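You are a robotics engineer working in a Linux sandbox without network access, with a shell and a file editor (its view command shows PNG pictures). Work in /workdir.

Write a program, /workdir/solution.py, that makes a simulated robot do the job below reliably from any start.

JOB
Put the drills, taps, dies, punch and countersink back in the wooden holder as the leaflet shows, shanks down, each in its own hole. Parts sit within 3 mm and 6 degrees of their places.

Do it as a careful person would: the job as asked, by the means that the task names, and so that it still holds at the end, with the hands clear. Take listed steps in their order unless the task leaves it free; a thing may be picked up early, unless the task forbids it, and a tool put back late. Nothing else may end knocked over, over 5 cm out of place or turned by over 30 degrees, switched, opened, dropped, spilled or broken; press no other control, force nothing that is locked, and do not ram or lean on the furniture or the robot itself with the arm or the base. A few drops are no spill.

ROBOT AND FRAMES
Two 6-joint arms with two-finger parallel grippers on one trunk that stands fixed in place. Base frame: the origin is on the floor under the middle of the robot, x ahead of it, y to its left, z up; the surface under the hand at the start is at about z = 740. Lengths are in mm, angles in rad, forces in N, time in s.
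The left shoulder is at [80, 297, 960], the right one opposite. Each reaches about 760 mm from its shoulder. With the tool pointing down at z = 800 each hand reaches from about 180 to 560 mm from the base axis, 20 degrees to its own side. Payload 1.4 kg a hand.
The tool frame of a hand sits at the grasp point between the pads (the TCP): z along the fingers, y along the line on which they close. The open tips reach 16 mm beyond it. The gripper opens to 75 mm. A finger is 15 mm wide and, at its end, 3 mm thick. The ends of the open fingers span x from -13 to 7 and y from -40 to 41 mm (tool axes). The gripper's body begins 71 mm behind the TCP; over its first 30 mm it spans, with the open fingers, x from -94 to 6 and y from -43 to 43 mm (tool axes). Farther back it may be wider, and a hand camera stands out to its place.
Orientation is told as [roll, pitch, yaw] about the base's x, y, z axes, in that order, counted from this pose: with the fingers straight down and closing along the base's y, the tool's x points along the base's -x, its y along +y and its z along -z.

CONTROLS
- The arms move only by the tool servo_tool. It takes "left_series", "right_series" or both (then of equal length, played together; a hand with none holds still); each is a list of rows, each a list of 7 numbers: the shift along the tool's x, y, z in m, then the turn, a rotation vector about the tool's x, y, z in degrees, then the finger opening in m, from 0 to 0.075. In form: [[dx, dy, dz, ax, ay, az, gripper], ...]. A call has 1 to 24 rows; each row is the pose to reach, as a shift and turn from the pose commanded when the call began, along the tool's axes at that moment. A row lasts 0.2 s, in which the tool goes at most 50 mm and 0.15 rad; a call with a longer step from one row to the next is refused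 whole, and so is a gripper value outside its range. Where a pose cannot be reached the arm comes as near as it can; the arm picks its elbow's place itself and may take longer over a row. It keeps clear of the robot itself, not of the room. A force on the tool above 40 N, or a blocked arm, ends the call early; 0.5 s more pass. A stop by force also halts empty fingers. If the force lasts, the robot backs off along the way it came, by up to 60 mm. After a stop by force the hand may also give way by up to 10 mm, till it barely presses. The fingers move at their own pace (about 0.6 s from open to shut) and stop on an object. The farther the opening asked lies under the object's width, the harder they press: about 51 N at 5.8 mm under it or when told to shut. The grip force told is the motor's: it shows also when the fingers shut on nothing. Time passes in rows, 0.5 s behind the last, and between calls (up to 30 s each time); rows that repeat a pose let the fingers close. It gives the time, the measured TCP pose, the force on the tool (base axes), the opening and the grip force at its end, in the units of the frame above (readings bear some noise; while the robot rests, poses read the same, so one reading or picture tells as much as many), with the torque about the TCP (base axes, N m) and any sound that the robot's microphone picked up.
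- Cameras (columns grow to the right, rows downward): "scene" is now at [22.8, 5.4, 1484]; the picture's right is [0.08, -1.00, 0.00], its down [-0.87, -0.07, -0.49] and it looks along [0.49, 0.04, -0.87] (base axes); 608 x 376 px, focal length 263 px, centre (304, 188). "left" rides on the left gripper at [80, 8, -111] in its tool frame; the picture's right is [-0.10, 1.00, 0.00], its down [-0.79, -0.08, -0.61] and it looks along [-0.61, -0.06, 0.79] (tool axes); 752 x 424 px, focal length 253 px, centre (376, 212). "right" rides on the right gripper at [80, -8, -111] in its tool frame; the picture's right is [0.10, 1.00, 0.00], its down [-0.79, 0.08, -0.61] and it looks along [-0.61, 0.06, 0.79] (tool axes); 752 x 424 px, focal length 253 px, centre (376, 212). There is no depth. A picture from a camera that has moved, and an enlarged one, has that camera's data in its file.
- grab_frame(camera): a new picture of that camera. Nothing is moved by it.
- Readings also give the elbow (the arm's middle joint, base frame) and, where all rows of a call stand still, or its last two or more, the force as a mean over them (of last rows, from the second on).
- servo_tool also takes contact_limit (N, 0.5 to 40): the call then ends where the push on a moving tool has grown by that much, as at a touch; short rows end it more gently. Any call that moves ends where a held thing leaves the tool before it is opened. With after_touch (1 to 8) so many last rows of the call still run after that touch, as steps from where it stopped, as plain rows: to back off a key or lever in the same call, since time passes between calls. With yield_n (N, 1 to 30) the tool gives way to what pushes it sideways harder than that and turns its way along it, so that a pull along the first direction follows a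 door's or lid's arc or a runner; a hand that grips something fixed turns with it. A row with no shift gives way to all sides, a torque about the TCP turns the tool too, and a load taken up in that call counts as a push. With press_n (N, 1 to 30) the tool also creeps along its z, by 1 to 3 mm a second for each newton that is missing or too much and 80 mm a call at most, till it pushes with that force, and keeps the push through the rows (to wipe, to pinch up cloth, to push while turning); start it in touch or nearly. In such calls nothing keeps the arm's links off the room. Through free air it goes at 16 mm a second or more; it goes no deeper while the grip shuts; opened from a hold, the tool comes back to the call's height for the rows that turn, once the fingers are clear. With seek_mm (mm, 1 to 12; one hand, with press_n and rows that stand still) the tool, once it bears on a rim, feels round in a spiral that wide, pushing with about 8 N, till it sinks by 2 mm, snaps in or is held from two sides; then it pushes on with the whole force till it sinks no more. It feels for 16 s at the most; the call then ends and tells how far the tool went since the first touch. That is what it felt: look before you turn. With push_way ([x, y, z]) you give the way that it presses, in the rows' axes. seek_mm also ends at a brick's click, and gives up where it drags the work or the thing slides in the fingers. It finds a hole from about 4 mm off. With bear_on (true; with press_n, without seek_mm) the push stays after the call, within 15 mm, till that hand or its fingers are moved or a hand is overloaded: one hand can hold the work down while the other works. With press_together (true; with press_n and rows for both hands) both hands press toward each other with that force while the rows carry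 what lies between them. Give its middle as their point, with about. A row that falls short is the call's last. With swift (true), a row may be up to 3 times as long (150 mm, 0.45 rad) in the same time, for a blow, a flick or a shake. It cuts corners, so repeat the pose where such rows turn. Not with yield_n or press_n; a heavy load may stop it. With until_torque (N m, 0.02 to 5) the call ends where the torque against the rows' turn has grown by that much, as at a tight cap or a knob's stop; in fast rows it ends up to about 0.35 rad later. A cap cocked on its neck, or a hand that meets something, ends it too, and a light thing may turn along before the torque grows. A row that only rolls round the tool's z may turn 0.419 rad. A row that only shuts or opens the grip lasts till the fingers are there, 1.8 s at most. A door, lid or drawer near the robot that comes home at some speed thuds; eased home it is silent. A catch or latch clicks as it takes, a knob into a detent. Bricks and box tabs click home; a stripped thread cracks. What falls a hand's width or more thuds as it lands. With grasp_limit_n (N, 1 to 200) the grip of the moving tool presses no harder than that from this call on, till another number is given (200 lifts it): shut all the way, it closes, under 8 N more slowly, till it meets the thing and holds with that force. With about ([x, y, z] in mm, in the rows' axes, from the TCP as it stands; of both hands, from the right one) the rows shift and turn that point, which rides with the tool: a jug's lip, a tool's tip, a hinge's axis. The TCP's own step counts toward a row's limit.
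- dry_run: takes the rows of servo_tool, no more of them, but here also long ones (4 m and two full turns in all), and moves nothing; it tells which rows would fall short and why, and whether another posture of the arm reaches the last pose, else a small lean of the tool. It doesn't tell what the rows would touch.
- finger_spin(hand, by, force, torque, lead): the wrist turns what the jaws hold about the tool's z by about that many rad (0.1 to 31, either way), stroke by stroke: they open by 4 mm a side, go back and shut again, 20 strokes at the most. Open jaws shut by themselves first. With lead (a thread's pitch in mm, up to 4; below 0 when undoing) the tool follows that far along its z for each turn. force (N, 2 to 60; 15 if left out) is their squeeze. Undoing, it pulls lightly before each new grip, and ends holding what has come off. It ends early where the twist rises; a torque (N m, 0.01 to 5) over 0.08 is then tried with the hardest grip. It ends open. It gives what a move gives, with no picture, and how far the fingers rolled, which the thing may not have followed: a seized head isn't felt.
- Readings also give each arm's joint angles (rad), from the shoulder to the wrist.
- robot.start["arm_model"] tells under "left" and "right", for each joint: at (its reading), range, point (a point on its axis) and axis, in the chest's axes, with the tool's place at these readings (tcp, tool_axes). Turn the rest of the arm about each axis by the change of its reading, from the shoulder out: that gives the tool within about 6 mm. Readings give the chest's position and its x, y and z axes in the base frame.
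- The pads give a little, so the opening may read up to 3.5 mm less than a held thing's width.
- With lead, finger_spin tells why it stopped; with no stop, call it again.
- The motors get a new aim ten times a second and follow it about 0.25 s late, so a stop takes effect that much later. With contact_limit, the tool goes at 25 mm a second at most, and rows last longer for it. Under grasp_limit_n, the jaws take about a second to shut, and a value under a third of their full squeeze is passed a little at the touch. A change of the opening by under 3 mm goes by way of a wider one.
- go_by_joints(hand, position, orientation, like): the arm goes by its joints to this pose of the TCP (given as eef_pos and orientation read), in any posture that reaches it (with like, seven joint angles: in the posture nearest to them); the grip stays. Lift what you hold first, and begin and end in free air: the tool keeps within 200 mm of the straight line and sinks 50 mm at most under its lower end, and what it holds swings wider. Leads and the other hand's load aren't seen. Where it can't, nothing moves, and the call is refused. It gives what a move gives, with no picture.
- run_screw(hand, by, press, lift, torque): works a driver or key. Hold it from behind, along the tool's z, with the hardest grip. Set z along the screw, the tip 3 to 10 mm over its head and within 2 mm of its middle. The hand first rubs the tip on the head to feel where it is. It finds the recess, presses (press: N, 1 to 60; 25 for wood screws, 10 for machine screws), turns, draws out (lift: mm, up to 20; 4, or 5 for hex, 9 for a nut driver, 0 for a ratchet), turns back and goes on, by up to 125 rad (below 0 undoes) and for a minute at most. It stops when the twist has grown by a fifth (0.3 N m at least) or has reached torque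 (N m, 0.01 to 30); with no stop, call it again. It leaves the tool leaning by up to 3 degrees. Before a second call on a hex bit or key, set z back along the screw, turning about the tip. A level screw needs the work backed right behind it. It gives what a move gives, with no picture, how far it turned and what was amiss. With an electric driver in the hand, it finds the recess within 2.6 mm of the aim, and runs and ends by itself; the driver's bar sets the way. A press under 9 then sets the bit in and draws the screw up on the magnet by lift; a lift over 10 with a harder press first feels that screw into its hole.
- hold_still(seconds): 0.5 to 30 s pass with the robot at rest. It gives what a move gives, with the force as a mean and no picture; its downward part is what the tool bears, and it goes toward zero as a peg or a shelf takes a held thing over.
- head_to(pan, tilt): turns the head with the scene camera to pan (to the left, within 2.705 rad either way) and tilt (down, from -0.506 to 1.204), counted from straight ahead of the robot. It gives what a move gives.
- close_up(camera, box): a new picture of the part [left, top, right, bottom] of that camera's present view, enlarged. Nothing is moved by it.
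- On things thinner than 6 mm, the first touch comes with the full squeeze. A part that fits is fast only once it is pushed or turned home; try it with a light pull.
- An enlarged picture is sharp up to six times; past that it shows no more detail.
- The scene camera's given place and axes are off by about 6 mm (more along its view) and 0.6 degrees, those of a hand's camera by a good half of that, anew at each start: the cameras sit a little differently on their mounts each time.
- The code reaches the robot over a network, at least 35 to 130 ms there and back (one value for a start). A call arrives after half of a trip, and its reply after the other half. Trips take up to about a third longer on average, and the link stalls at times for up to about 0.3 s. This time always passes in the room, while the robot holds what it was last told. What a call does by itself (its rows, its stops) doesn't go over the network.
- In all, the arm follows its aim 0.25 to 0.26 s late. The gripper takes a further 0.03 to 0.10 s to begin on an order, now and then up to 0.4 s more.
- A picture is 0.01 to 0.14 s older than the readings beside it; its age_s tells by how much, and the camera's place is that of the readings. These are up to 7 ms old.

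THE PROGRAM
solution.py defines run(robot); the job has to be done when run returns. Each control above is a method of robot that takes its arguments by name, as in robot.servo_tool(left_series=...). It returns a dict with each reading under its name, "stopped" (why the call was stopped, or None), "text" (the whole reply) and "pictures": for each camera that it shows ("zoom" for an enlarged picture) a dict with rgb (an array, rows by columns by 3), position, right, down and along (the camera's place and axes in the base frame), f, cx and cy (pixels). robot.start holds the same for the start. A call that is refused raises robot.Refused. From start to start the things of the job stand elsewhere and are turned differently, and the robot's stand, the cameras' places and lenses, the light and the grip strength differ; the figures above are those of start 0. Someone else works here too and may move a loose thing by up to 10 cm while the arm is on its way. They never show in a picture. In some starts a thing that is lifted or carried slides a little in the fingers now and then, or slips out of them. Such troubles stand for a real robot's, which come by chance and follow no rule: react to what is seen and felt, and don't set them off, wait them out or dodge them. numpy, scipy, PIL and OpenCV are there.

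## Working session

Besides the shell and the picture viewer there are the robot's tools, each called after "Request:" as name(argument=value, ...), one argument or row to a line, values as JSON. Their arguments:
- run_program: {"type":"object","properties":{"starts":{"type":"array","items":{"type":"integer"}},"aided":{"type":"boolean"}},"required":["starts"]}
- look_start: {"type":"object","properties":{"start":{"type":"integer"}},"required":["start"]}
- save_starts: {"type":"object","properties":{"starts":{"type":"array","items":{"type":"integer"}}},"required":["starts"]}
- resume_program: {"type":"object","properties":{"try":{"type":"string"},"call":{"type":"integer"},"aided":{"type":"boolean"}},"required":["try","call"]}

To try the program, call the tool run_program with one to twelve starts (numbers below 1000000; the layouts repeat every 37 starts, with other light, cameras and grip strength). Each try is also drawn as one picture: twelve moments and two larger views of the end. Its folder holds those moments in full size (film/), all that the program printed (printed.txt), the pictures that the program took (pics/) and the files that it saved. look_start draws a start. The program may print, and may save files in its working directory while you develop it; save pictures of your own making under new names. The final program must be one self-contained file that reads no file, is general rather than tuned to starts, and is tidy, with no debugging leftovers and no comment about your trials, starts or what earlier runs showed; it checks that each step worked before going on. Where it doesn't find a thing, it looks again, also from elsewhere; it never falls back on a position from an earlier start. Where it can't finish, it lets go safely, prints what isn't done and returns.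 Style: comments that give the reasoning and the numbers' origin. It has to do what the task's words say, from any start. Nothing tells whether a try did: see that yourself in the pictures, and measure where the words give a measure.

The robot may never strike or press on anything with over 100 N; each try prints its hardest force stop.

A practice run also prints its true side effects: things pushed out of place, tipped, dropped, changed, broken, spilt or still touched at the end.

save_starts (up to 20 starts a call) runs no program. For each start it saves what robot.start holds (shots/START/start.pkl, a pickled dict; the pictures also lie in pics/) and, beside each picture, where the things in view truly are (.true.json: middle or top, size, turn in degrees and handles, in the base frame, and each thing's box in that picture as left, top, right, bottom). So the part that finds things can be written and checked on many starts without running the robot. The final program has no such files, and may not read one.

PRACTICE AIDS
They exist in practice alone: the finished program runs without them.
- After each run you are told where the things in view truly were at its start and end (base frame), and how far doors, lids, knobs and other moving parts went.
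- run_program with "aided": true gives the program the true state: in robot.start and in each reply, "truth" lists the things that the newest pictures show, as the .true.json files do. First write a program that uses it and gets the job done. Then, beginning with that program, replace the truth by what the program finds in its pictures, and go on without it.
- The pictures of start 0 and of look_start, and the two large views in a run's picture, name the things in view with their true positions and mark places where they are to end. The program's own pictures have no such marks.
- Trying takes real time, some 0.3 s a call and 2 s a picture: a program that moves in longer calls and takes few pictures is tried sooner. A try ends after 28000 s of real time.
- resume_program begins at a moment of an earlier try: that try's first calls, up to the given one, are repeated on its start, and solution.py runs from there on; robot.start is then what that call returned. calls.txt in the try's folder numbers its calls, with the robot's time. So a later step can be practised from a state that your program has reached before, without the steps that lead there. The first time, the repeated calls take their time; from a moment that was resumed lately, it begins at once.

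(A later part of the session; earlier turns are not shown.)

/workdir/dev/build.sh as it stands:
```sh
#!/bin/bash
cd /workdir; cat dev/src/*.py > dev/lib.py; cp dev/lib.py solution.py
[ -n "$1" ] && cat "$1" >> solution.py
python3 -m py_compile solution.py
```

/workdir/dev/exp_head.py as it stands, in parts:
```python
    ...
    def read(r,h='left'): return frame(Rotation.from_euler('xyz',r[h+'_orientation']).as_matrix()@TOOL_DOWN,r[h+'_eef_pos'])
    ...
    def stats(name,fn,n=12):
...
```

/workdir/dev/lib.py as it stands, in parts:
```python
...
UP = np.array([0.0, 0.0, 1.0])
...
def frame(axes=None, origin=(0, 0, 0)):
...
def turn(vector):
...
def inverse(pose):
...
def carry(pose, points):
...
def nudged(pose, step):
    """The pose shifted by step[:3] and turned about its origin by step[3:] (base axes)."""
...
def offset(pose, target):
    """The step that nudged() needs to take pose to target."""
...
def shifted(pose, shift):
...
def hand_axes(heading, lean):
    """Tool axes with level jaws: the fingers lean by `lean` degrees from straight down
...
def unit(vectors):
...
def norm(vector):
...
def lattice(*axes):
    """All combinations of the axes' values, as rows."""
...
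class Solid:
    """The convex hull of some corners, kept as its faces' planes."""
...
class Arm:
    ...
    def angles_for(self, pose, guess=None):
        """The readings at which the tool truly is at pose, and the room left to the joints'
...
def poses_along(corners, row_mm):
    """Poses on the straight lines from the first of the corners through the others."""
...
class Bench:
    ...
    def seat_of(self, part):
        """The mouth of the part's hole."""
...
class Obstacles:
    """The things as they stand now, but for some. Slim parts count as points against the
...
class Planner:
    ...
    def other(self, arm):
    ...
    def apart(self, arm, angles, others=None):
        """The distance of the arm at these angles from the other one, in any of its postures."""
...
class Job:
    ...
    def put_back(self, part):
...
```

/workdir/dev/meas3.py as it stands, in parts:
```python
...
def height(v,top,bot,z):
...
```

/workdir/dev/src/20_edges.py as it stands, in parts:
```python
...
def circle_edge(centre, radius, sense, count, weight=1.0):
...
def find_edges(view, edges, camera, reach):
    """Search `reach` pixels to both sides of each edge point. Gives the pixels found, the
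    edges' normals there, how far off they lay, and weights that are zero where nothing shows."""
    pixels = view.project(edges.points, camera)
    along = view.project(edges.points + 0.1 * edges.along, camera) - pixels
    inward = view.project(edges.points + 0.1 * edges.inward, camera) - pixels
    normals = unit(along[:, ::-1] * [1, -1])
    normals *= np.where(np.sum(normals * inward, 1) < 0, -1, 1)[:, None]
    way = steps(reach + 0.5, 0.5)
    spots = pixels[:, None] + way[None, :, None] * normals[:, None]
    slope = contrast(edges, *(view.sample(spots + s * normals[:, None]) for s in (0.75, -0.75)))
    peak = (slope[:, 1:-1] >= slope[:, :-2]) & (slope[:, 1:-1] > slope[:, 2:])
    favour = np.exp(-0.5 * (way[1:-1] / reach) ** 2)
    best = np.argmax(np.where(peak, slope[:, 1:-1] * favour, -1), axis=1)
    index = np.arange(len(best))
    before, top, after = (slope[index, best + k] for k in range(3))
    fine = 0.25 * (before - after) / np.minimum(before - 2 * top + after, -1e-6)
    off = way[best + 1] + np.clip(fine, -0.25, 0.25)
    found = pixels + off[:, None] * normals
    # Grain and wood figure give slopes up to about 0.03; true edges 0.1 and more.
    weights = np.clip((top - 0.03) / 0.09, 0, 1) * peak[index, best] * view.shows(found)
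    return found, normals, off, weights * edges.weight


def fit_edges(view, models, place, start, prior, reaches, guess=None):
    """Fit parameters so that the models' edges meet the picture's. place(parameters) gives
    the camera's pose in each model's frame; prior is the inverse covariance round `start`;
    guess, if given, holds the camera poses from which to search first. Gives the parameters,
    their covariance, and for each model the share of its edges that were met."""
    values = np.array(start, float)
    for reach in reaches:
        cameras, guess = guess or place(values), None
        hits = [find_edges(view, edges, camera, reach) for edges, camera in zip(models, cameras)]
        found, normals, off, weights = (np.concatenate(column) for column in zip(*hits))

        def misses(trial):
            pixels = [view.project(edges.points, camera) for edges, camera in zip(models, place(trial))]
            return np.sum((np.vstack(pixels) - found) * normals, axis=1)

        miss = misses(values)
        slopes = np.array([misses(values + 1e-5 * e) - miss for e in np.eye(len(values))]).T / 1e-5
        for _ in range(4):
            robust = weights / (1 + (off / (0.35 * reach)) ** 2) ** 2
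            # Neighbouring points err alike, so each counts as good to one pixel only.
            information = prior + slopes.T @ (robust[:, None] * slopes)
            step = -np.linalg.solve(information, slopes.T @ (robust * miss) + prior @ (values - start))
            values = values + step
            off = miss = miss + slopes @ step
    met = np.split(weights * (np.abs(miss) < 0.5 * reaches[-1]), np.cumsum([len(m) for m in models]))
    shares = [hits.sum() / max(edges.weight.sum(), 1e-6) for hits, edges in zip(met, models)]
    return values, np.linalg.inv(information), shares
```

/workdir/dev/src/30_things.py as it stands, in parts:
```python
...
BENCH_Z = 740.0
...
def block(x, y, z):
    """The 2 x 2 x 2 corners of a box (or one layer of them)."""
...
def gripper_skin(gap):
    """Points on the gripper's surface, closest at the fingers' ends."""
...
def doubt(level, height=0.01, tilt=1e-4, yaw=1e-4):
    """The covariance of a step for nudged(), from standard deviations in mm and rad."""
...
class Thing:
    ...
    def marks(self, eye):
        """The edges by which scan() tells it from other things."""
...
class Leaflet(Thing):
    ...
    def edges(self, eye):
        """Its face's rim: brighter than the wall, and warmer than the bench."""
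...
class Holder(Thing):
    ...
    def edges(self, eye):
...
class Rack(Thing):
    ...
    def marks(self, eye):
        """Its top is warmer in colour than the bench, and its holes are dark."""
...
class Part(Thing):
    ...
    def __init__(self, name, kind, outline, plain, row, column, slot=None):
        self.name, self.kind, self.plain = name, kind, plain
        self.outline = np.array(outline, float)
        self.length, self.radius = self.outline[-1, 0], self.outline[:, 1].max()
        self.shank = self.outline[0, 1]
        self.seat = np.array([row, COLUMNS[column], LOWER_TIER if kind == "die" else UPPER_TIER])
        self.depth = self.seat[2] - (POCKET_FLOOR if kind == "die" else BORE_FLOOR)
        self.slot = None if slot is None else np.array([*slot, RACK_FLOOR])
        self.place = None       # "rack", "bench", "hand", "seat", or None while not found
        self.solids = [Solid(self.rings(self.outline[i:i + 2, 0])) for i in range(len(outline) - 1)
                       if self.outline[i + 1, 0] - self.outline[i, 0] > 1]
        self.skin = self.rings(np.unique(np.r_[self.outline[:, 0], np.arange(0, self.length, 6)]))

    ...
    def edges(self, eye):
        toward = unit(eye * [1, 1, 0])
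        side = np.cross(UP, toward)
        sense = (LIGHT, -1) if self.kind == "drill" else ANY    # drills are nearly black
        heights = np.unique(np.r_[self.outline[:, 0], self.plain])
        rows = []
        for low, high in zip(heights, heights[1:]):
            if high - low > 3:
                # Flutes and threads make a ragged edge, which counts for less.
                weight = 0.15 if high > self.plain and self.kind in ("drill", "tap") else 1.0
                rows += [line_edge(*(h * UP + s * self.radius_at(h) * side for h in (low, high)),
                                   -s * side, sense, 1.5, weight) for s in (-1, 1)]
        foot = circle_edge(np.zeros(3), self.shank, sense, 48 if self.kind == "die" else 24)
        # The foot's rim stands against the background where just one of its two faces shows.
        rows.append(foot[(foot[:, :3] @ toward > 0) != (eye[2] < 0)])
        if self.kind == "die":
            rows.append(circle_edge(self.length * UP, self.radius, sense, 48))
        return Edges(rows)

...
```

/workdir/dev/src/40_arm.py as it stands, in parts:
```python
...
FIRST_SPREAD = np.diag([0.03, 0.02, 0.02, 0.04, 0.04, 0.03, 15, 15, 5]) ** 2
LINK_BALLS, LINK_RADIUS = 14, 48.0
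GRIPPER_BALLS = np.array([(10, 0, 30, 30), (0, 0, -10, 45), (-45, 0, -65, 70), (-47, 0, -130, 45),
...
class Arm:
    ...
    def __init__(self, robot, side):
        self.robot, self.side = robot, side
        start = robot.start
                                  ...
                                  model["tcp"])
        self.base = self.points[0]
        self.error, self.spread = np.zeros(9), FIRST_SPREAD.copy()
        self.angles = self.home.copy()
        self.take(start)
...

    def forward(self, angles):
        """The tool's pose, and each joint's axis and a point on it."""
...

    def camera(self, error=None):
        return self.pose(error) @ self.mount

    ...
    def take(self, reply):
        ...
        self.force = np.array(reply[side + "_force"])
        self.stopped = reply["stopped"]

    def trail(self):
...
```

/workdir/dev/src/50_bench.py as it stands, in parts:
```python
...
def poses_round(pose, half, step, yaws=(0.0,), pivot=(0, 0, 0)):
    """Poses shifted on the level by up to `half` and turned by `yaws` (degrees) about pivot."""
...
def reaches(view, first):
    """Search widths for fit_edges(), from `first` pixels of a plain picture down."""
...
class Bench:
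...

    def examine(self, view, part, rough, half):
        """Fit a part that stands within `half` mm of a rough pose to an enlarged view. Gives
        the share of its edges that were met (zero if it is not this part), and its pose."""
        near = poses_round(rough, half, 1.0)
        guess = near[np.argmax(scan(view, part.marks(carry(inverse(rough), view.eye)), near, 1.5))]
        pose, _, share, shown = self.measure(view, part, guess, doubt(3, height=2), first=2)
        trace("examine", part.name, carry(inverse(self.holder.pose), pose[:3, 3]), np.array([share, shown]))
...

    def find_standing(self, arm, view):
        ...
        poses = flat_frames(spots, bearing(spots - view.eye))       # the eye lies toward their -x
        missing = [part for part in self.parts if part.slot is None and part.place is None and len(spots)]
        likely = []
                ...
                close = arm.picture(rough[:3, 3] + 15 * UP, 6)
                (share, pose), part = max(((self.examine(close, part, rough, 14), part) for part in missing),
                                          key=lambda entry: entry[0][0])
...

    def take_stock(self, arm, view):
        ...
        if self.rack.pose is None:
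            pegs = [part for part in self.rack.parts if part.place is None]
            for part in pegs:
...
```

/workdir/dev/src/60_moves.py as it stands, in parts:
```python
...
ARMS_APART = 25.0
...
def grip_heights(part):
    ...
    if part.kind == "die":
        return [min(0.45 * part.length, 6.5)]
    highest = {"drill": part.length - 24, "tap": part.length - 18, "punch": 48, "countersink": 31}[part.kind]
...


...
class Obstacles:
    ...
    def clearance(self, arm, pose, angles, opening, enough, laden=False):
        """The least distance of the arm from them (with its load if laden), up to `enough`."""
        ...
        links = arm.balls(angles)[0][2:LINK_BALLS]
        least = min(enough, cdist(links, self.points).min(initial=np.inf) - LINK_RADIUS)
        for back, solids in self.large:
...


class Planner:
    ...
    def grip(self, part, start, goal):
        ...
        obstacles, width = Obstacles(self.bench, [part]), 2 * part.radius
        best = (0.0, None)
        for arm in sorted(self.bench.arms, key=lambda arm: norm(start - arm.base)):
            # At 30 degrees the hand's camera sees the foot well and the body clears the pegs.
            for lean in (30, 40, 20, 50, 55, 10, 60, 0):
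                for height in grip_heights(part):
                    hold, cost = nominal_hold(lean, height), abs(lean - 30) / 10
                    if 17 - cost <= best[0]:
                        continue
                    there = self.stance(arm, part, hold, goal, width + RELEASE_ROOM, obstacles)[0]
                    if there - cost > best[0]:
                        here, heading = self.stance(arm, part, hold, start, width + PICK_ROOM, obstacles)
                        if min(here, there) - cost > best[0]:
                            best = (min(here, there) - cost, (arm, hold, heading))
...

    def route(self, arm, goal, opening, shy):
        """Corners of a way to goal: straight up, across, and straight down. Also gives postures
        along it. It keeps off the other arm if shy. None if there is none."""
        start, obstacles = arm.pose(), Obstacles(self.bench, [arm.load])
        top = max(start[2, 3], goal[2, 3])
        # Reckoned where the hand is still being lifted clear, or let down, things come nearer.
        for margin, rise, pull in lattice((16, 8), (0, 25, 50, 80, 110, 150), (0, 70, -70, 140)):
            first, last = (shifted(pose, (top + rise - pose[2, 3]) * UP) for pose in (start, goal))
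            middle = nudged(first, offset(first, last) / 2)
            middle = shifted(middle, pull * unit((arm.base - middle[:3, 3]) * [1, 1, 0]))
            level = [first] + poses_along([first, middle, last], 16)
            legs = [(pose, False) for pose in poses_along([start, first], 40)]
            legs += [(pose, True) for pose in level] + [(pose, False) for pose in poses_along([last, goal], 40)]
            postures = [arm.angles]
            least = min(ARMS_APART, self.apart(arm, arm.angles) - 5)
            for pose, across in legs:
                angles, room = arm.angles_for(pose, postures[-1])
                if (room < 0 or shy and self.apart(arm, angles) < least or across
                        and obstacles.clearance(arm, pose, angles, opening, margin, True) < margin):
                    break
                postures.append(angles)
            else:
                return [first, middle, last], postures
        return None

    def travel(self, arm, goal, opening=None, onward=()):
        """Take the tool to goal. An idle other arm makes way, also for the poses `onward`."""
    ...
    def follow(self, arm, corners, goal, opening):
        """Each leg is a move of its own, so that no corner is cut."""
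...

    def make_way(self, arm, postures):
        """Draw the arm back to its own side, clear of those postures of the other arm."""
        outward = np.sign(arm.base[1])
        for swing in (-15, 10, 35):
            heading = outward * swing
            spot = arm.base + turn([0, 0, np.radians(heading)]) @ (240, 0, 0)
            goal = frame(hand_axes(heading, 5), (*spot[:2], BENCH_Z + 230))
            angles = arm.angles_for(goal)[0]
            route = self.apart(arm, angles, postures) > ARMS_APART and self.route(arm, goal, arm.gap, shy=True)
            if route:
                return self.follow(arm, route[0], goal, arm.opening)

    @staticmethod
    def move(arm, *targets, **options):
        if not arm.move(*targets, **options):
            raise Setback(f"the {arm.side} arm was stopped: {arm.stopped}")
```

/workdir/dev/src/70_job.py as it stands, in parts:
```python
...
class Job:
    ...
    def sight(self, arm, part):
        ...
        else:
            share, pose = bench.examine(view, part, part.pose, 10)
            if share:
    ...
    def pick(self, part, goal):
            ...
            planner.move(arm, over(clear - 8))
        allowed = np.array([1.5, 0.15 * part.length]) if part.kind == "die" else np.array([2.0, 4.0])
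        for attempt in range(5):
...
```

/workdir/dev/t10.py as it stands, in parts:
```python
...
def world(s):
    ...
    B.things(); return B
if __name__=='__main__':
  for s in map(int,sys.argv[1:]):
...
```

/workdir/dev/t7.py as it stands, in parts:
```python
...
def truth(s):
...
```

```bash
cd /workdir/dev && python3 - <<'E'
def sub(p,*pairs):
    s=open(p).read()
    for a,b in pairs:
        assert a in s,(p,a)
        s=s.replace(a,b)
    open(p,'w').write(s)
open('sub.py','w').write('''def sub(p,*pairs):
    p='/workdir/dev/src/'+p if '/' not in p else p
    s=open(p).read()
    for a,b in pairs:
        assert a in s,(p,a)
        s=s.replace(a,b)
    open(p,'w').write(s)
def between(p,a,b,new):
    p='/workdir/dev/src/'+p
    s=open(p).read(); i=s.index(a); j=s.index(b,i) if b else len(s)
    open(p,'w').write(s[:i]+new+s[j:])
''')
sub('src/20_edges.py',("for s in (0.75, -0.75)","for s in (1.1, -1.1)"),
 ("met = np.split(weights * (np.abs(miss) < 0.5 * reaches[-1]), np.cumsum([len(m) for m in models]))",
  "met = np.minimum(2 * weights, np.concatenate([edges.weight for edges in models]))\n    met = np.split(met * (np.abs(miss) < 0.5 * reaches[-1]), np.cumsum([len(edges) for edges in models]))"))
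sub('src/30_things.py',
 ("            rows.append(circle_edge(self.length * UP, self.radius, sense, 48))","            rows.append(circle_edge((self.length - 0.3) * UP, self.radius - 0.25, sense, 48))  # chamfered"),
 ("        self.place = None ","        self.racked = kind not in (\"die\", \"countersink\")      # where it is at first\n        self.place = None "))
sub('src/40_arm.py',
 ("        self.base = self.points[0]\n","""        self.base = self.points[0]
        self.trunk = [Solid(carry(chest, corners)) for corners in TRUNK]
"""),
 ("LINK_BALLS, LINK_RADIUS =","""# What the arm keeps clear of, as dry_run tells it, in the chest's axes: a box and the shoulders.
TRUNK = [block((-300, 162), (-420, 420), (-500, -90)),
         *([(58 + 62 * np.cos(a), y + 62 * np.sin(a), z) for a in np.arange(12) * np.pi / 6 for z in (-200, 120)]
           for y in (-298, 298))]
LINK_BALLS, LINK_RADIUS ="""),
 ("    def camera(self, error=None):","""    def off_trunk(self, angles, opening, enough):
        \"\"\"The gripper's distance from the trunk, which the robot judges by its readings.\"\"\"
        skin = carry(self.forward(angles)[0], gripper_skin(round(opening)))
        return min(solid.clearance(skin, enough) for solid in self.trunk)

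    def height_doubt(self):
        \"\"\"The standard deviation of the tool's height.\"\"\"
        pose, ways, pivots = self.forward(self.angles)
        slopes = np.r_[np.cross(ways, pose[:3, 3] - pivots)[:, 2], UP]
        return np.sqrt(slopes @ self.spread @ slopes)

    def camera(self, error=None):"""),
 ("""        self.stopped = reply["stopped"]
""","""        self.stopped = reply["stopped"] or ("out of reach" in reply["text"] and "out of reach")
"""))
sub('src/60_moves.py',
 ("least = min(enough, cdist(links, self.points).min(initial=np.inf) - LINK_RADIUS)",
  "least = min(arm.off_trunk(angles, opening, enough), cdist(links, self.points).min(initial=np.inf) - LINK_RADIUS)"))
sub('src/50_bench.py',
 ("if part.slot is None and part.place is None and len(spots)","if not part.racked and part.place is None and len(spots)"),
 ("pegs = [part for part in self.rack.parts if part.place is None]","pegs = [part for part in self.parts if part.racked and part.place is None]"),
 ("def examine(self, view, part, rough, half):","def examine(self, arm, view, part, rough, half):"),
 ("        near = poses_round(rough, half, 1.0)\n","        near = poses_round(frame(None, (*rough[:2, 3], BENCH_Z)), half, 1.0)\n"),
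 ("part.marks(carry(inverse(rough), view.eye))","part.marks(view.eye - rough[:3, 3])"),
 ("doubt(3, height=2), first=2","doubt(3, arm.height_doubt()), first=2"),
 ("self.examine(close, part","self.examine(arm, close, part"))
sub('src/70_job.py',("bench.examine(view,","bench.examine(arm, view,"),
 ("np.array([1.5, 0.15 * part.length]) if part.kind == \"die\"","np.array([1.5, 0.2 * part.length]) if part.kind == \"die\""))
sub('src/60_moves.py',("[min(0.45 * part.length, 6.5)]","[min(0.4 * part.length, 6.0)]"))
E
./build.sh dev/harness.py; export OMP_NUM_THREADS=1 OPENBLAS_NUM_THREADS=1
(python3 -W ignore t10.py $(seq 0 18) > /tmp/a.txt 2>&1 &  python3 -W ignore t10.py $(seq 19 36) > /tmp/b.txt 2>&1; wait); cat /tmp/a.txt /tmp/b.txt | grep -E "NONE|:[0-9] |Error" | cut -c1-200
```

```text
2 l30:16 l30:17 l30:16 l30:16 l30:16 l30:16 l30:17 l30:16 l30:14 l30:14 l30:13 l30:13 l30:13 l55:8 7
9 l30:17 l40:16 l30:16 l30:16 l40:16 l30:16 l30:17 l30:17 l30:17 l30:14 l30:14 r40:13 l30:13 l50:9 7
16 r40:16 l30:16 l30:16 l30:16 l40:16 l30:16 l30:17 l30:17 l20:16 r30:15 l30:14 l30:14 l30:13 NONE 7
17 l20:16 l30:17 l20:16 l30:17 l30:16 l30:16 l30:17 l30:17 l20:16 l30:14 r30:14 r10:9 l30:13 r50:10 7
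24 l40:16 l40:16 l30:16 l30:16 l50:14 l30:17 l40:16 l30:17 l30:17 l40:13 r30:14 r50:8 r30:13 r40:11 7
30 l30:17 l40:15 l30:16 l30:16 l40:16 l30:16 NONE l30:17 l30:17 r30:15 r30:14 r40:13 l30:13 r30:12 9
32 l50:15 l50:15 l40:16 l40:14 l60:14 l50:15 l40:16 l30:17 l30:17 r40:14 r30:14 r30:14 r30:13 NONE 9
```

Request:
run_program(
  starts=[0],
)

```text
start 0: the program ran to its end; ended at 9 s after 21 calls; force stops 0; side effects: none; picture: runs/017_start0/film.png
truly, at the start (base frame, mm): smallest twist drill middle [397.0, 228.0, 782.0], turned -80.0 degrees; smallest thread tap middle [303.0, 253.0, 773.0], turned -40.0 degrees; small twist drill middle [310.0, 212.0, 784.0], turned 0.0 degrees; small thread tap middle [389.0, 269.0, 780.0], turned 40.0 degrees; large twist drill middle [433.0, 277.0, 789.0], turned 80.0 degrees; large thread tap middle [440.0, 235.0, 782.0], turned 120.0 degrees; largest twist drill middle [259.0, 246.0, 798.0], turned 160.0 degrees; largest thread tap middle [353.0, 220.0, 785.0], turned -160.0 degrees; red dot punch middle [346.0, 261.0, 789.0], turned -120.0 degrees; gold countersink middle [250.0, 107.0, 767.0], turned 87.0 degrees; smallest thread die middle [273.0, -131.0, 744.0], turned -139.0 degrees; small thread die middle [247.0, -198.0, 745.0], turned -114.0 degrees; large thread die middle [233.0, -3.0, 747.0], turned -75.0 degrees; largest thread die middle [354.0, -313.0, 749.0], turned -5.0 degrees; white wash rack middle [350.0, 240.0, 752.0], turned -80.0 degrees; leaflet middle [543.0, 22.0, 887.0], turned -89.0 degrees
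truly, at the end (base frame, mm): smallest twist drill middle [397.0, 228.0, 782.0], turned -80.0 degrees; smallest thread tap middle [303.0, 253.0, 773.0], turned -40.0 degrees; small twist drill middle [310.0, 212.0, 784.0], turned 0.0 degrees; small thread tap middle [389.0, 269.0, 780.0], turned 40.0 degrees; large twist drill middle [433.0, 277.0, 789.0], turned 80.0 degrees; large thread tap middle [440.0, 235.0, 782.0], turned 120.0 degrees; largest twist drill middle [259.0, 246.0, 798.0], turned 160.0 degrees; largest thread tap middle [353.0, 220.0, 785.0], turned -160.0 degrees; red dot punch middle [346.0, 261.0, 789.0], turned -120.0 degrees; gold countersink middle [250.0, 107.0, 767.0], turned 87.0 degrees; smallest thread die middle [273.0, -131.0, 744.0], turned -139.0 degrees; small thread die middle [247.0, -198.0, 745.0], turned -114.0 degrees; large thread die middle [233.0, -3.0, 747.0], turned -75.0 degrees; largest thread die middle [354.0, -313.0, 749.0], turned -5.0 degrees; white wash rack middle [350.0, 240.0, 752.0], turned -80.0 degrees; pin link middle [245.0, -428.0, 760.0], turned -83.0 degrees
EXC Setback('there is no free way')
calls 21 clock 3 real 35 seated 0
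```

```bash
cd /workdir/dev; grep -v "^ " ../runs/017_start0/trace.txt | grep -v "examine.* \[0\.[0-4]" | cut -c1-150 | tail -22; cat > t13.py <<'E'
# kinematic dry test of the job logic (no vision, perfect arms)
from t10 import *
import traceback
class V0: anchors=[]
def fake(s):
    B=world(s); J=Job.__new__(Job); J.bench=B; J.planner=Planner(B); J.stats=dict(moves=0,solo=0,way=0,minclear=99,minapart=999)
    if 'leaflet' not in truth(s): B.leaflet.pose=B.holder.pose@frame(None,(100,-100,0))
    for a in B.arms:
        def move(*targets,opening=None,a=a,**k):
            J.stats['moves']+=1
            if opening is not None: a.opening=a.gap=opening
            for p in poses_along([a.pose(),*targets],20):
                a.angles,room=a.angles_for(p,a.angles)
                if room<0: raise RuntimeError('unreachable')
                J.stats['minapart']=min(J.stats['minapart'],round(J.planner.apart(a,a.angles)))
            return True
        def grip(opening,a=a,**k):
            a.opening=opening; a.gap=opening or 2*J.cur.radius-1
        a.move,a.grip=move,grip
        a.move(frame(hand_axes(0,5),(290,230*np.sign(a.base[1]),970)),opening=60)
    J.stats['minapart']=999
    B.look=lambda *a,**k:V0; J.sight=lambda *a:None
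    def gauge(arm,lookers,slid=False):
        J.stats['solo']+=slid and len(lookers)<2
        return arm.pose()@arm.hold
    J.gauge=gauge; J.check=lambda *a:True
    mw=J.planner.make_way
    def make_way(*a): J.stats['way']+=1; return mw(*a)
    J.planner.make_way=make_way
    return J
if __name__=='__main__':
  for s in map(int,sys.argv[1:]):
    J=fake(s); t=time.time(); o=[]
    for p in J.bench.parts:
        if p.place is None: continue
        J.cur=p
        try: J.put_back(p)
        except Exception as e:
            tb=traceback.extract_tb(e.__traceback__); o.append(f"{p.name}: {e} @{[f.name for f in tb[2:-1]]}")
            for a in J.bench.arms: a.load=a.hold=None; a.gap=a.opening=30; a.angles=a.angles_for(frame(hand_axes(0,5),(290,230*np.sign(a.base[1]),970)))[0]
            p.place='seat'; p.pose=frame(None,J.bench.seat_of(p)-p.depth*UP)
    print(s,*[f'{k} {v}' for k,v in J.stats.items() if k!='minclear'],round(time.time()-t),o,flush=True)
E
export OMP_NUM_THREADS=1 OPENBLAS_NUM_THREADS=1; python3 -W ignore t13.py 0 2 12 | cut -c1-600
```

```text
#11 likely 0.65 [-63 199 0]
#12 likely 0.62 [12 31 0]
#13 likely 0.6 [147 154 0]
#14 likely 0.55 [27 31 0]
#15 likely 0.46 [162 154 0]
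#16 likely 0.45 [-87 31 0]
#17 likely 0.33 [-138 10 0]
#18 examine countersink [-147.06 23.15 -1.64] [0.53 1]
#18 leaflet 0.51 [111 -60 0]
#18 likely 0.96 [-150 22 0]
#19 examine countersink [-149.54 23.79 -0.5] [0.72 1]
#19 gold 1.29
#19 likely 0.75 [-153 -281 0]
#20 examine M10 die [-151.62 -281.17 -4.85] [0.95 1]
#20 die 0.47
#20 likely 0.73 [-45 -395 0]
#21 examine M16 die [-44.75 -396.13 -2.94] [0.89 1]
#21 die 0.47
#21 grip 14 mm drill 17 [right [30 69.17]]
Traceback (most recent call last):
<run_path>.Setback: there is no free way

0 moves 135 solo 0 way 6 minapart 26 23 ["14 mm drill: there is no free way @['pick']", "8.5 mm drill: there is no free way @['pick']", "countersink: there is no free way @['pick']"]
2 moves 133 solo 0 way 4 minapart 33 19 ["countersink: there is no free way @['pick']", "M16 die: there is no free way @['pick']", "M8 die: there is no free way @['insert']"]
12 moves 135 solo 0 way 3 minapart 39 23 ["6.8 mm drill: there is no free way @['pick']", "punch: there is no free way @['insert']", "countersink: there is no free way @['pick']"]
```

```bash
cd /workdir/dev; cat > t14.py <<'E'
from t13 import *
s=int(sys.argv[1]); J=fake(s); P=J.planner; orig=P.route
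def route(arm,goal,opening,shy):
    r=orig(arm,goal,opening,shy)
    if r is None:
        ob=Obstacles(J.bench,[arm.load]); st=arm.pose(); print(' FAIL',J.cur.name,arm.side,'shy',shy,st[:3,3].round(),goal[:3,3].round(),'apart now',round(P.apart(arm,arm.angles)),'other',P.other(arm).pose()[:3,3].round())
        for nm,p in (('start',st),('goal',goal)):
            o=[]
            for dz in (0,25,50,100,150):
                q=shifted(p,dz*UP); an,room=arm.angles_for(q); o.append((round(room,2),round(ob.clearance(arm,q,an,opening,30,True)),round(P.apart(arm,an))))
            print('    ',nm,str(o).replace('np.float64',''))
    return r
P.route=route
for p in J.bench.parts[:int(sys.argv[2])]:
    J.cur=p
    try: J.put_back(p)
    except Setback as e:
        for a in J.bench.arms: a.load=a.hold=None; a.gap=a.opening=30; a.angles=a.angles_for(frame(hand_axes(0,5),(290,230*np.sign(a.base[1]),970)))[0]
        p.place='seat'; p.pose=frame(None,J.bench.seat_of(p)-p.depth*UP)
E
export OMP_NUM_THREADS=1 OPENBLAS_NUM_THREADS=1; (python3 -W ignore t14.py 0 10 >/tmp/a.txt & python3 -W ignore t14.py 12 10 > /tmp/b.txt; wait); cat /tmp/a.txt /tmp/b.txt | cut -c1-170 | head -50
```

```text
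 FAIL 14 mm drill right shy False [ 290. -230.  970.] [258. 241. 891.] apart now 320 other [290. 230. 970.]
     start [((0.33), 30, 320), ((0.23), 30, 321), ((0.13), 30, 323), ((-0.07), 30, 331), ((-0.31), 30, 339)]
     goal [((0.33), 24, -79), ((0.16), 30, -78), (-1.0, 27, -65), (-1.0, 30, 45), (-1.0, 30, 19)]
 FAIL 8.5 mm drill left shy True [442. -13. 858.] [257. 438. 970.] apart now 62 other [ 296. -117.  909.]
     start [((1.08), 6, 62), ((0.99), 27, 57), ((0.9), 30, 55), ((0.71), 30, 62), ((0.49), 30, 79)]
     goal [((0.33), -39, 366), ((0.24), -39, 366), ((0.14), -39, 366), ((-0.07), -39, 366), ((-0.3), -39, 367)]
 FAIL 8.5 mm drill right shy True [ 296. -117.  909.] [308. 208. 863.] apart now 62 other [442. -13. 858.]
     start [((0.49), 30, 62), ((0.57), 30, 70), ((0.66), 30, 67), ((0.85), 30, 71), ((0.76), 30, 78)]
     goal [((0.57), 26, -50), ((0.49), 30, -67), ((0.37), 30, -80), (-1.0, 30, -71), (-1.0, 30, 6)]
 FAIL countersink left shy True [402.  83. 831.] [257. 438. 970.] apart now 37 other [268.   3. 939.]
     start [((1.05), 10, 37), ((0.96), 29, 43), ((0.87), 30, 34), ((0.69), 30, 23), ((0.49), 30, 27)]
     goal [((0.33), -39, 246), ((0.24), -39, 246), ((0.14), -39, 246), ((-0.07), -39, 246), ((-0.3), -39, 246)]
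 FAIL countersink right shy True [268.   3. 939.] [265. 200. 838.] apart now 37 other [402.  83. 831.]
     start [((1.01), 30, 37), ((0.91), 30, 30), ((0.81), 30, 26), ((0.61), 30, 26), ((0.4), 30, 40)]
     goal [((0.85), 24, -41), ((0.8), 30, -37), ((0.73), 30, -36), ((0.54), 30, -67), ((0.18), 30, -73)]
 FAIL 6.8 mm drill right shy False [ 438. -144.  981.] [537. 191. 855.] apart now 132 other [635.  39. 830.]
     start [((0.89), 30, 132), ((0.79), 30, 135), ((0.69), 30, 141), ((0.48), 30, 158), ((0.22), 30, 172)]
     goal [((0.37), 19, -64), ((0.3), 30, -74), ((0.2), 30, -66), (-1.0, 30, -53), (-1.0, 30, -72)]
 FAIL punch left shy False [505. 253. 836.] [ 633. -121.  857.] apart now 377 other [ 290. -230.  970.]
     start [((0.66), 10, 377), ((0.68), 25, 375), ((0.71), 28, 374), ((0.8), 30, 368), ((0.93), 30, 367)]
     goal [((0.19), 21, 151), ((0.11), 29, 150), ((-0.11), 30, 151), (-1.0, 30, 137), (-1.0, 30, 154)]
 FAIL countersink right shy False [ 430. -136.  910.] [415. 234. 837.] apart now 160 other [595.  84. 831.]
     start [((0.86), 30, 160), ((0.92), 30, 162), ((1.0), 30, 159), ((1.04), 30, 160), ((0.84), 30, 169)]
     goal [((0.18), 24, -37), ((0.03), 30, -48), (-1.0, 30, -78), (-1.0, -43, 214), (-1.0, 30, 18)]
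```

```bash
cd /workdir/dev && python3 - <<'E'
from sub import *
between('60_moves.py','    def route(','    def travel(','''    def route(self, arm, goal, opening, shy):
        """Corners of a way to goal: straight up, across, and straight down; also the postures
        along it. It keeps off the other arm if shy. None if there is no way."""
        start, obstacles = arm.pose(), Obstacles(self.bench, [arm.load])
        least = min(ARMS_APART, self.apart(arm, arm.angles) - 8) if shy else -np.inf
        for margin, rise, pull in lattice((16, 8), np.arange(0, 200, 24), (0, 70, -70, 140)):
            level = min(start[2, 3], goal[2, 3]) + rise
            first, last = (shifted(pose, max(level - pose[2, 3], 0) * UP) for pose in (start, goal))
            middle = nudged(first, offset(first, last) / 2)
            middle = shifted(middle, pull * unit((arm.base - middle[:3, 3]) * [1, 1, 0]))
            # Straight above a grip or a viewpoint there is no less room than at it.
            legs = [(pose, False) for pose in poses_along([start, first], 40)]
            legs += [(pose, True) for pose in (first, *poses_along([first, middle, last], 16))]
            legs += [(pose, False) for pose in poses_along([last, goal], 40)]
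            postures = [arm.angles]
            for pose, across in legs:
                angles, room = arm.angles_for(pose, postures[-1])
                if (room < 0 or self.apart(arm, angles) < least
                        or across and obstacles.clearance(arm, pose, angles, opening, margin, True) < margin):
                    break
                postures.append(angles)
            else:
                return [first, middle, last], postures
        return None

''')
between('60_moves.py','    def make_way(','    @staticmethod','''    def make_way(self, arm, postures):
        """Draw the arm back to its own side, clear of those postures of the other arm."""
        obstacles = Obstacles(self.bench)
        for height, reach, swing in lattice((220, 170), (270, 220), (-15, 5, 25, 50)):
            heading = swing * np.sign(arm.base[1])
            spot = arm.base + turn([0, 0, np.radians(heading)]) @ (reach, 0, 0)
            goal = frame(hand_axes(heading, 5), (*spot[:2], BENCH_Z + height))
            angles, room = arm.angles_for(goal)
            if (room > 0 and self.apart(arm, angles, postures) > ARMS_APART + 10
                    and obstacles.clearance(arm, goal, angles, arm.gap, 16) >= 16):
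                route = self.route(arm, goal, arm.gap, shy=True)
                if route:
                    return self.follow(arm, route[0], goal, arm.opening)

''')
sub('60_moves.py',("""        for arm in sorted(self.bench.arms, key=lambda arm: norm(start - arm.base)):
""","""        for arm in sorted(self.bench.arms, key=lambda arm: norm(start - arm.base)):
            # An arm that reaches far across leaves the other one no room to watch.
            crossing = max(0, -start[1] * np.sign(arm.base[1]) - 40) / 30
"""),("abs(lean - 30) / 10\n","abs(lean - 30) / 10 + crossing\n"),
("        best = (0.0, None)\n","        best = (-20.0, None)\n"),
("if there - cost > best[0]:","if there > 0 and there - cost > best[0]:"),
("if min(here, there) - cost > best[0]:","if here > 0 and min(here, there) - cost > best[0]:"))
sub('50_bench.py',("doubt(3, arm.height_doubt())","doubt(3, arm.height_doubt() / 3)"))
E
./build.sh dev/harness.py; export OMP_NUM_THREADS=1 OPENBLAS_NUM_THREADS=1
(timeout 570 python3 -W ignore t13.py $(seq 0 18) > /tmp/a.txt 2>&1 &  timeout 570 python3 -W ignore t13.py $(seq 19 36) > /tmp/b.txt 2>&1; wait); cat /tmp/a.txt /tmp/b.txt | sed 's/moves [0-9]* //; s/there is no free way/NOWAY/g' | cut -c1-200
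```

```text
0 solo 0 way 5 minapart 29 15 []
1 solo 0 way 5 minapart 35 11 []
2 solo 0 way 6 minapart 33 19 ["M8 die: NOWAY @['insert']"]
3 solo 0 way 5 minapart 47 10 []
4 solo 0 way 5 minapart 21 11 []
5 solo 0 way 4 minapart 27 17 ["M8 die: NOWAY @['pick']"]
6 solo 0 way 4 minapart 27 13 ["M10 die: NOWAY @['pick']"]
7 solo 0 way 5 minapart 30 10 []
8 solo 0 way 6 minapart 39 10 []
9 solo 0 way 4 minapart 27 11 []
10 solo 0 way 5 minapart 28 11 []
11 solo 0 way 6 minapart 46 10 []
12 solo 0 way 5 minapart 39 18 ["punch: NOWAY @['insert']"]
13 solo 0 way 5 minapart 22 12 []
14 solo 0 way 5 minapart 33 10 []
15 solo 0 way 4 minapart 38 11 []
16 solo 0 way 5 minapart 27 13 []
17 solo 0 way 5 minapart 35 15 []
18 solo 0 way 5 minapart 35 9 []
19 solo 0 way 4 minapart 26 11 []
20 solo 0 way 6 minapart 41 11 []
21 solo 0 way 6 minapart 41 14 []
22 solo 0 way 5 minapart 32 10 []
23 solo 0 way 5 minapart 28 11 []
24 solo 0 way 5 minapart 30 10 []
25 solo 0 way 5 minapart 30 17 ["punch: NOWAY @['insert']"]
26 solo 0 way 6 minapart 40 12 []
27 solo 0 way 5 minapart 36 15 []
28 solo 0 way 3 minapart 26 11 []
29 solo 0 way 5 minapart 34 10 []
30 solo 0 way 4 minapart 25 9 []
31 solo 0 way 5 minapart 34 11 []
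32 solo 0 way 6 minapart 41 14 []
33 solo 0 way 5 minapart 28 11 []
34 solo 0 way 6 minapart 38 12 []
35 solo 0 way 6 minapart 36 11 []
36 solo 0 way 5 minapart 42 11 []
```

```bash
cd /workdir/dev; export OMP_NUM_THREADS=1 OPENBLAS_NUM_THREADS=1; ( (for s in 2 5; do python3 -W ignore t14.py $s 14; done) >/tmp/a.txt & (for s in 6 12; do python3 -W ignore t14.py $s 14; done) > /tmp/b.txt; wait); cat /tmp/a.txt /tmp/b.txt | cut -c1-170 | head -30
```

```text
 FAIL M8 die left shy False [750. 187. 788.] [322. 386. 802.] apart now 336 other [ 321. -230.  960.]
     start [((0.16), 20, 336), ((0.14), 24, 335), ((0.09), 29, 334), (-1.0, 30, 335), (-1.0, 30, 334)]
     goal [((0.26), 8, 487), ((0.29), 8, 485), ((0.33), 8, 478), ((0.46), 24, 460), ((0.62), 30, 451)]
 FAIL M8 die left shy True [225. 137. 897.] [329. 324. 960.] apart now 36 other [396. 144. 804.]
     start [((0.36), 30, 36), ((0.45), 30, 28), ((0.55), 30, 23), ((0.71), 30, 24), ((0.54), 30, 37)]
     goal [((0.37), 30, 66), ((0.27), 30, 73), ((0.17), 30, 82), ((-0.04), 30, 109), ((-0.28), 30, 130)]
 FAIL M8 die left shy True [225. 137. 897.] [305. 414. 960.] apart now 36 other [396. 144. 804.]
     start [((0.36), 30, 36), ((0.45), 30, 28), ((0.55), 30, 23), ((0.71), 30, 24), ((0.54), 30, 37)]
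     goal [((0.37), 30, 171), ((0.27), 30, 176), ((0.17), 30, 182), ((-0.04), 30, 198), ((-0.28), 30, 215)]
 FAIL M8 die left shy True [225. 137. 897.] [279. 319. 960.] apart now 36 other [396. 144. 804.]
     start [((0.36), 30, 36), ((0.45), 30, 28), ((0.55), 30, 23), ((0.71), 30, 24), ((0.54), 30, 37)]
     goal [((0.37), 30, 75), ((0.27), 30, 81), ((0.17), 30, 91), ((-0.03), 30, 116), ((-0.24), 30, 148)]
 FAIL M8 die left shy True [225. 137. 897.] [260. 393. 960.] apart now 36 other [396. 144. 804.]
     start [((0.36), 30, 36), ((0.45), 30, 28), ((0.55), 30, 23), ((0.71), 30, 24), ((0.54), 30, 37)]
     goal [((0.37), 30, 163), ((0.27), 30, 168), ((0.17), 30, 174), ((-0.03), 30, 193), ((-0.24), 30, 214)]
 FAIL M8 die left shy True [225. 137. 897.] [202. 469. 960.] apart now 36 other [396. 144. 804.]
     start [((0.36), 30, 36), ((0.45), 30, 28), ((0.55), 30, 23), ((0.71), 30, 24), ((0.54), 30, 37)]
     goal [((0.37), 16, 258), ((0.27), 16, 258), ((0.17), 16, 258), ((-0.03), 23, 258), ((-0.24), 23, 258)]
 FAIL M8 die left shy True [225. 137. 897.] [329. 324. 910.] apart now 36 other [396. 144. 804.]
     start [((0.36), 30, 36), ((0.45), 30, 28), ((0.55), 30, 23), ((0.71), 30, 24), ((0.54), 30, 37)]
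     goal [((0.57), 30, 62), ((0.47), 30, 62), ((0.37), 30, 66), ((0.17), 30, 82), ((-0.04), 30, 109)]
 FAIL M8 die left shy True [225. 137. 897.] [305. 414. 910.] apart now 36 other [396. 144. 804.]
     start [((0.36), 30, 36), ((0.45), 30, 28), ((0.55), 30, 23), ((0.71), 30, 24), ((0.54), 30, 37)]
     goal [((0.57), 30, 164), ((0.47), 30, 169), ((0.37), 30, 171), ((0.17), 30, 182), ((-0.04), 30, 198)]
 FAIL M8 die left shy True [225. 137. 897.] [279. 319. 910.] apart now 36 other [396. 144. 804.]
     start [((0.36), 30, 36), ((0.45), 30, 28), ((0.55), 30, 23), ((0.71), 30, 24), ((0.54), 30, 37)]
     goal [((0.57), 30, 71), ((0.47), 30, 71), ((0.37), 30, 75), ((0.17), 30, 91), ((-0.03), 30, 116)]
 FAIL M8 die left shy True [225. 137. 897.] [260. 393. 910.] apart now 36 other [396. 144. 804.]
     start [((0.36), 30, 36), ((0.45), 30, 28), ((0.55), 30, 23), ((0.71), 30, 24), ((0.54), 30, 37)]
     goal [((0.57), 30, 158), ((0.47), 30, 160), ((0.37), 30, 163), ((0.17), 30, 174), ((-0.03), 30, 193)]
```

Request:
run_program(
  starts=[0],
)

```text
start 0: the program ran to its end; ended at 75 s after 96 calls; force stops 0; side effects: none; picture: runs/018_start0/film.png
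truly, at the start (base frame, mm): smallest twist drill middle [397.0, 228.0, 782.0], turned -80.0 degrees; smallest thread tap middle [303.0, 253.0, 773.0], turned -40.0 degrees; small twist drill middle [310.0, 212.0, 784.0], turned 0.0 degrees; small thread tap middle [389.0, 269.0, 780.0], turned 40.0 degrees; large twist drill middle [433.0, 277.0, 789.0], turned 80.0 degrees; large thread tap middle [440.0, 235.0, 782.0], turned 120.0 degrees; largest twist drill middle [259.0, 246.0, 798.0], turned 160.0 degrees; largest thread tap middle [353.0, 220.0, 785.0], turned -160.0 degrees; red dot punch middle [346.0, 261.0, 789.0], turned -120.0 degrees; gold countersink middle [250.0, 107.0, 767.0], turned 87.0 degrees; smallest thread die middle [273.0, -131.0, 744.0], turned -139.0 degrees; small thread die middle [247.0, -198.0, 745.0], turned -114.0 degrees; large thread die middle [233.0, -3.0, 747.0], turned -75.0 degrees; largest thread die middle [354.0, -313.0, 749.0], turned -5.0 degrees; white wash rack middle [350.0, 240.0, 752.0], turned -80.0 degrees; leaflet middle [543.0, 22.0, 887.0], turned -89.0 degrees
truly, at the end (base frame, mm): smallest twist drill middle [397.0, 228.0, 782.0], turned -80.0 degrees; smallest thread tap middle [303.0, 253.0, 773.0], turned -40.0 degrees; small twist drill middle [310.0, 212.0, 784.0], turned 0.0 degrees; small thread tap middle [389.0, 269.0, 780.0], turned 40.0 degrees; large twist drill middle [442.0, -14.0, 792.0], turned 43.0 degrees; large thread tap middle [440.0, 235.0, 782.0], turned 120.0 degrees; largest twist drill middle [441.0, -72.0, 802.0], turned 161.0 degrees; largest thread tap middle [353.0, 220.0, 785.0], turned -160.0 degrees; red dot punch middle [346.0, 261.0, 789.0], turned -120.0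 degrees; gold countersink middle [250.0, 107.0, 767.0], turned 87.0 degrees; smallest thread die middle [273.0, -131.0, 744.0], turned -139.0 degrees; small thread die middle [247.0, -198.0, 745.0], turned -114.0 degrees; large thread die middle [233.0, -3.0, 747.0], turned -75.0 degrees; largest thread die middle [354.0, -313.0, 749.0], turned -5.0 degrees; white wash rack middle [350.0, 240.0, 752.0], turned -80.0 degrees; leaflet middle [543.0, 22.0, 887.0], turned -89.0 degrees
EXC Setback('the 8.5 mm drill is not where it was')
calls 96 clock 75 real 117 seated 2
```

```bash
cd /workdir/dev; grep -v "^ " ../runs/018_start0/trace.txt | sed -n '/grip 14/,$p' | sed 's/ False//' | cut -c1-130
```

```text
#20 grip 14 mm drill 15.5 [left [30 -45.99]]
#22 orient left [489 179] [0.67 0.74] [-2.25 -1.49 2.49 0 0 0] [-0.55 0.85]
#23 orient left [375 176] [0.67 0.72] [-1.07 0.45 1.76 0 0 -0] [-0.72 0.34]
#23 present 14 mm drill 0.42
#26 orient left [43 171] [0.67 0.84] [1.52 0.19 0.66 0 -0 -0] [-0.38 0.06]
#26 present 14 mm drill 0.43
#26 pick miss [-1.63 -0.78 0.59] [-0.03 -0.4 -0.26]
#27 gap 14 mm drill 12.9
#31 orient left [197] [0.66] [-10.11 -2.28 5.26 -0.01 0.01 0.01] [0 0]
#33 orient right [701 193] [0.78 0.75] [1.06 -1.07 -1.28 -0.01 -0 -0.01] [-0.31 -0.14]
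#34 orient right [413] [0.84] [0.01 -0.05 1.31 -0 -0 0] [0 0]
#35 orient left [197] [0.78] [-1.22 0.39 1.3 0 -0 -0] [0 0]
#35 gauge [0.57 0.51] [1 1] [0.14 -0.61 0.39] [-0.08 0.54]
#37 orient right [410] [0.88] [-0 -0.01 -0.04 0 -0 0] [0 0]
#38 orient left [207] [0.79] [-0.01 0.38 0.25 -0 -0 0] [0 0]
#38 gauge [0.68 0.09] [1 1] [1.84 1.41 -3.05] [0 0.61]
#38 hover miss [1.71 2.12 -3.48]
#40 orient right [413] [0.86] [-0.02 -0.03 -0.01 -0 -0 0] [0 0]
#41 orient left [209] [0.8] [-0.05 -0.28 -0.27 -0 -0 -0] [0 0]
#41 gauge [0.53 0.1] [1 1] [-0.81 -0.61 -0.06] [-0.3 0.26]
#41 hover miss [-2.22 -0.51 0.48]
#43 orient right [411] [0.87] [-0 0.02 -0.02 0 -0 0] [0 0]
#44 orient left [207] [0.8] [0.02 0.04 0.12 -0 -0 0] [0 0]
#44 gauge [0.57 0.41] [1 1] [-1.51 -0.08 -1.23] [0.73 -0.48]
#44 hover miss [-2.35 -0.02 0.63]
#46 orient right [404] [0.87] [0.01 0.04 -0.02 0 -0 0] [0 0]
#47 orient left [194] [0.79] [-0.28 0.23 0.01 0 0 0] [0 0]
#47 gauge [0.49 0.42] [1 1] [0.6 -0.64 0.65] [-0.33 -0.29]
#47 hover miss [2.13 -0.53 5.07]
#49 orient right [409] [0.88] [-0.02 0.01 -0.04 -0 0 0] [0 0]
#50 orient left [199] [0.77] [0.19 -0.08 -0.27 -0 -0 0] [0 0]
#50 gauge [0.48 0.41] [1 1] [-0.05 0.14 0.83] [0.06 -0.05]
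#50 hover miss [2.15 1.55 6.26]
#52 orient right [407] [0.88] [-0.02 -0.01 -0.02 -0 0 0] [0 0]
#53 orient left [201] [0.77] [0.05 -0.05 0.3 -0 -0 -0] [0 0]
#53 gauge [0.44 0.4] [1 1] [-0.54 -0.22 0.86] [0.05 0.08]
#53 hover miss [-0.81 -0.71 5.61]
#54 sunk [-1.16 -0.47 -25.17] [1.1 -0.5 2.6]
#56 grip 10.2 mm drill 17 [left [30 -4.11]]
#60 orient left [219 72] [0.69 0.96] [4.53 -4.52 2.63 0.01 -0.01 -0.01] [-0.24 0.22]
#61 orient left [71] [0.68] [0.04 -0.02 0.27 0 0 -0] [-0.36 0.21]
#61 present 10.2 mm drill 0.35
#64 orient left [64] [0.84] [-0.47 1.52 0.8 -0 0 0] [0.06 -0.1]
#64 present 10.2 mm drill 0.35
#64 pick miss [0.18 -0.77 -1.79] [0.24 -0.18 -0.36]
#65 gap 10.2 mm drill 8.8
#70 orient left [319] [0.68] [0.83 3.64 -3.5 0 0.01 0.01] [0 0]
#71 orient right [397] [0.83] [-0.12 -0.01 -0.05 -0 -0 0] [0 0]
#72 orient left [270] [0.82] [0.04 0.72 0.1 -0 0 0] [0 0]
#72 gauge [0.94 0.45] [1 1] [-0.68 0.61 2.26] [0.16 0.31]
#74 orient right [472] [0.83] [-0.06 0.01 0.04 -0 -0 0] [0 0]
#75 orient left [265] [0.83] [0.37 -0.34 -0.33 -0 0 -0] [0 0]
#75 gauge [0.96 0.04] [1 1] [1.43 1.19 -3.02] [0.13 -0.28]
#75 hover miss [2.41 1.85 -0.84]
#77 orient right [469] [0.83] [-0.02 -0.03 -0.01 -0 -0 0] [0 0]
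#78 orient left [267] [0.82] [0.15 -0.06 -0.45 -0 0 -0] [0 0]
#78 gauge [0.87 0.07] [1 1] [-0.61 -0.04 -3.03] [-0.19 0.38]
#78 hover miss [-0.17 1.18 -0.16]
#80 orient right [468] [0.84] [-0.01 -0.01 0.01 0 -0 0] [0 0]
#81 orient left [268] [0.8] [0.19 0.2 0.06 -0 0 -0] [0 0]
#81 gauge [0.8 0.43] [1 1] [-1.29 -0.77 -3.02] [0.07 0.13]
#81 hover miss [-1.08 -0.61 0.28]
#83 orient right [474] [0.84] [-0.05 0.02 -0.01 0 0 0] [0 0]
#84 orient left [275] [0.8] [0.16 0.08 -0.31 -0 -0 -0] [0 0]
#84 gauge [0.7 0.38] [1 1] [0.04 -0.03 -3] [-0.05 -0.06]
#84 hover miss [-1.07 0.28 -0.19]
#86 orient right [463] [0.84] [-0.01 0.01 0.02 0 -0 0] [0 0]
#87 orient left [268] [0.8] [-0.08 0.22 0.04 -0 -0 -0] [0 0]
#87 gauge [0.59 0.29] [1 1] [0.03 0.09 -3.01] [0.07 -0.18]
#87 hover miss [0.8 -1.66 0.09]
#89 orient right [470] [0.84] [-0 -0.02 -0.01 -0 -0 -0] [0 0]
#90 orient left [268] [0.8] [-0.12 -0.12 0.09 -0 -0 0] [0 0]
#90 gauge [0.48 0.27] [1 1] [-0.11 0.14 -3.01] [0.24 0.16]
#90 hover miss [0.49 -0.74 0.34]
#91 sunk [0.01 0.18 -25.48] [0.3 1 0.9]
#93 grip 8.5 mm drill 17 [left [30 -19.76]]
#95 orient left [656 139] [0.66 0.83] [3 -1.55 1.85 0.01 -0 -0] [-0.08 0.38]
#96 orient left [436 137] [0.7 0.76] [-0.25 -0.12 1.38 0 -0 0] [-0.42 0.21]
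#96 present 8.5 mm drill 0.26
Traceback (most recent call last):
<run_path>.Setback: the 8.5 mm drill is not where it was
```

```bash
cd /workdir/dev; python3 ov.py 018 1.3 3 71:drill:150 72:drill:150 74:drill:150 75:drill:150 96:drill:150 37:drill:150
```

```text
Traceback (most recent call last):
  File "/workdir/dev/ov.py", line 14, in <module>
    v=getview(run,n,E[-1][1] if E else None); im=draw(v,[(E[-1][5],(255,0,0))] if E else [],sc,.8)
  File "/workdir/dev/ov.py", line 6, in getview
    f=sorted(glob.glob(f'{run}/pics/{n:03d}_*.png'))[0]; j=json.load(open(f[:-4]+'.json'))
      ~~~~~~~~~~~~~~~~~~~~~~~~~~~~~~~~~~~~~~~~~~~~~~^^^
IndexError: list index out of range
```

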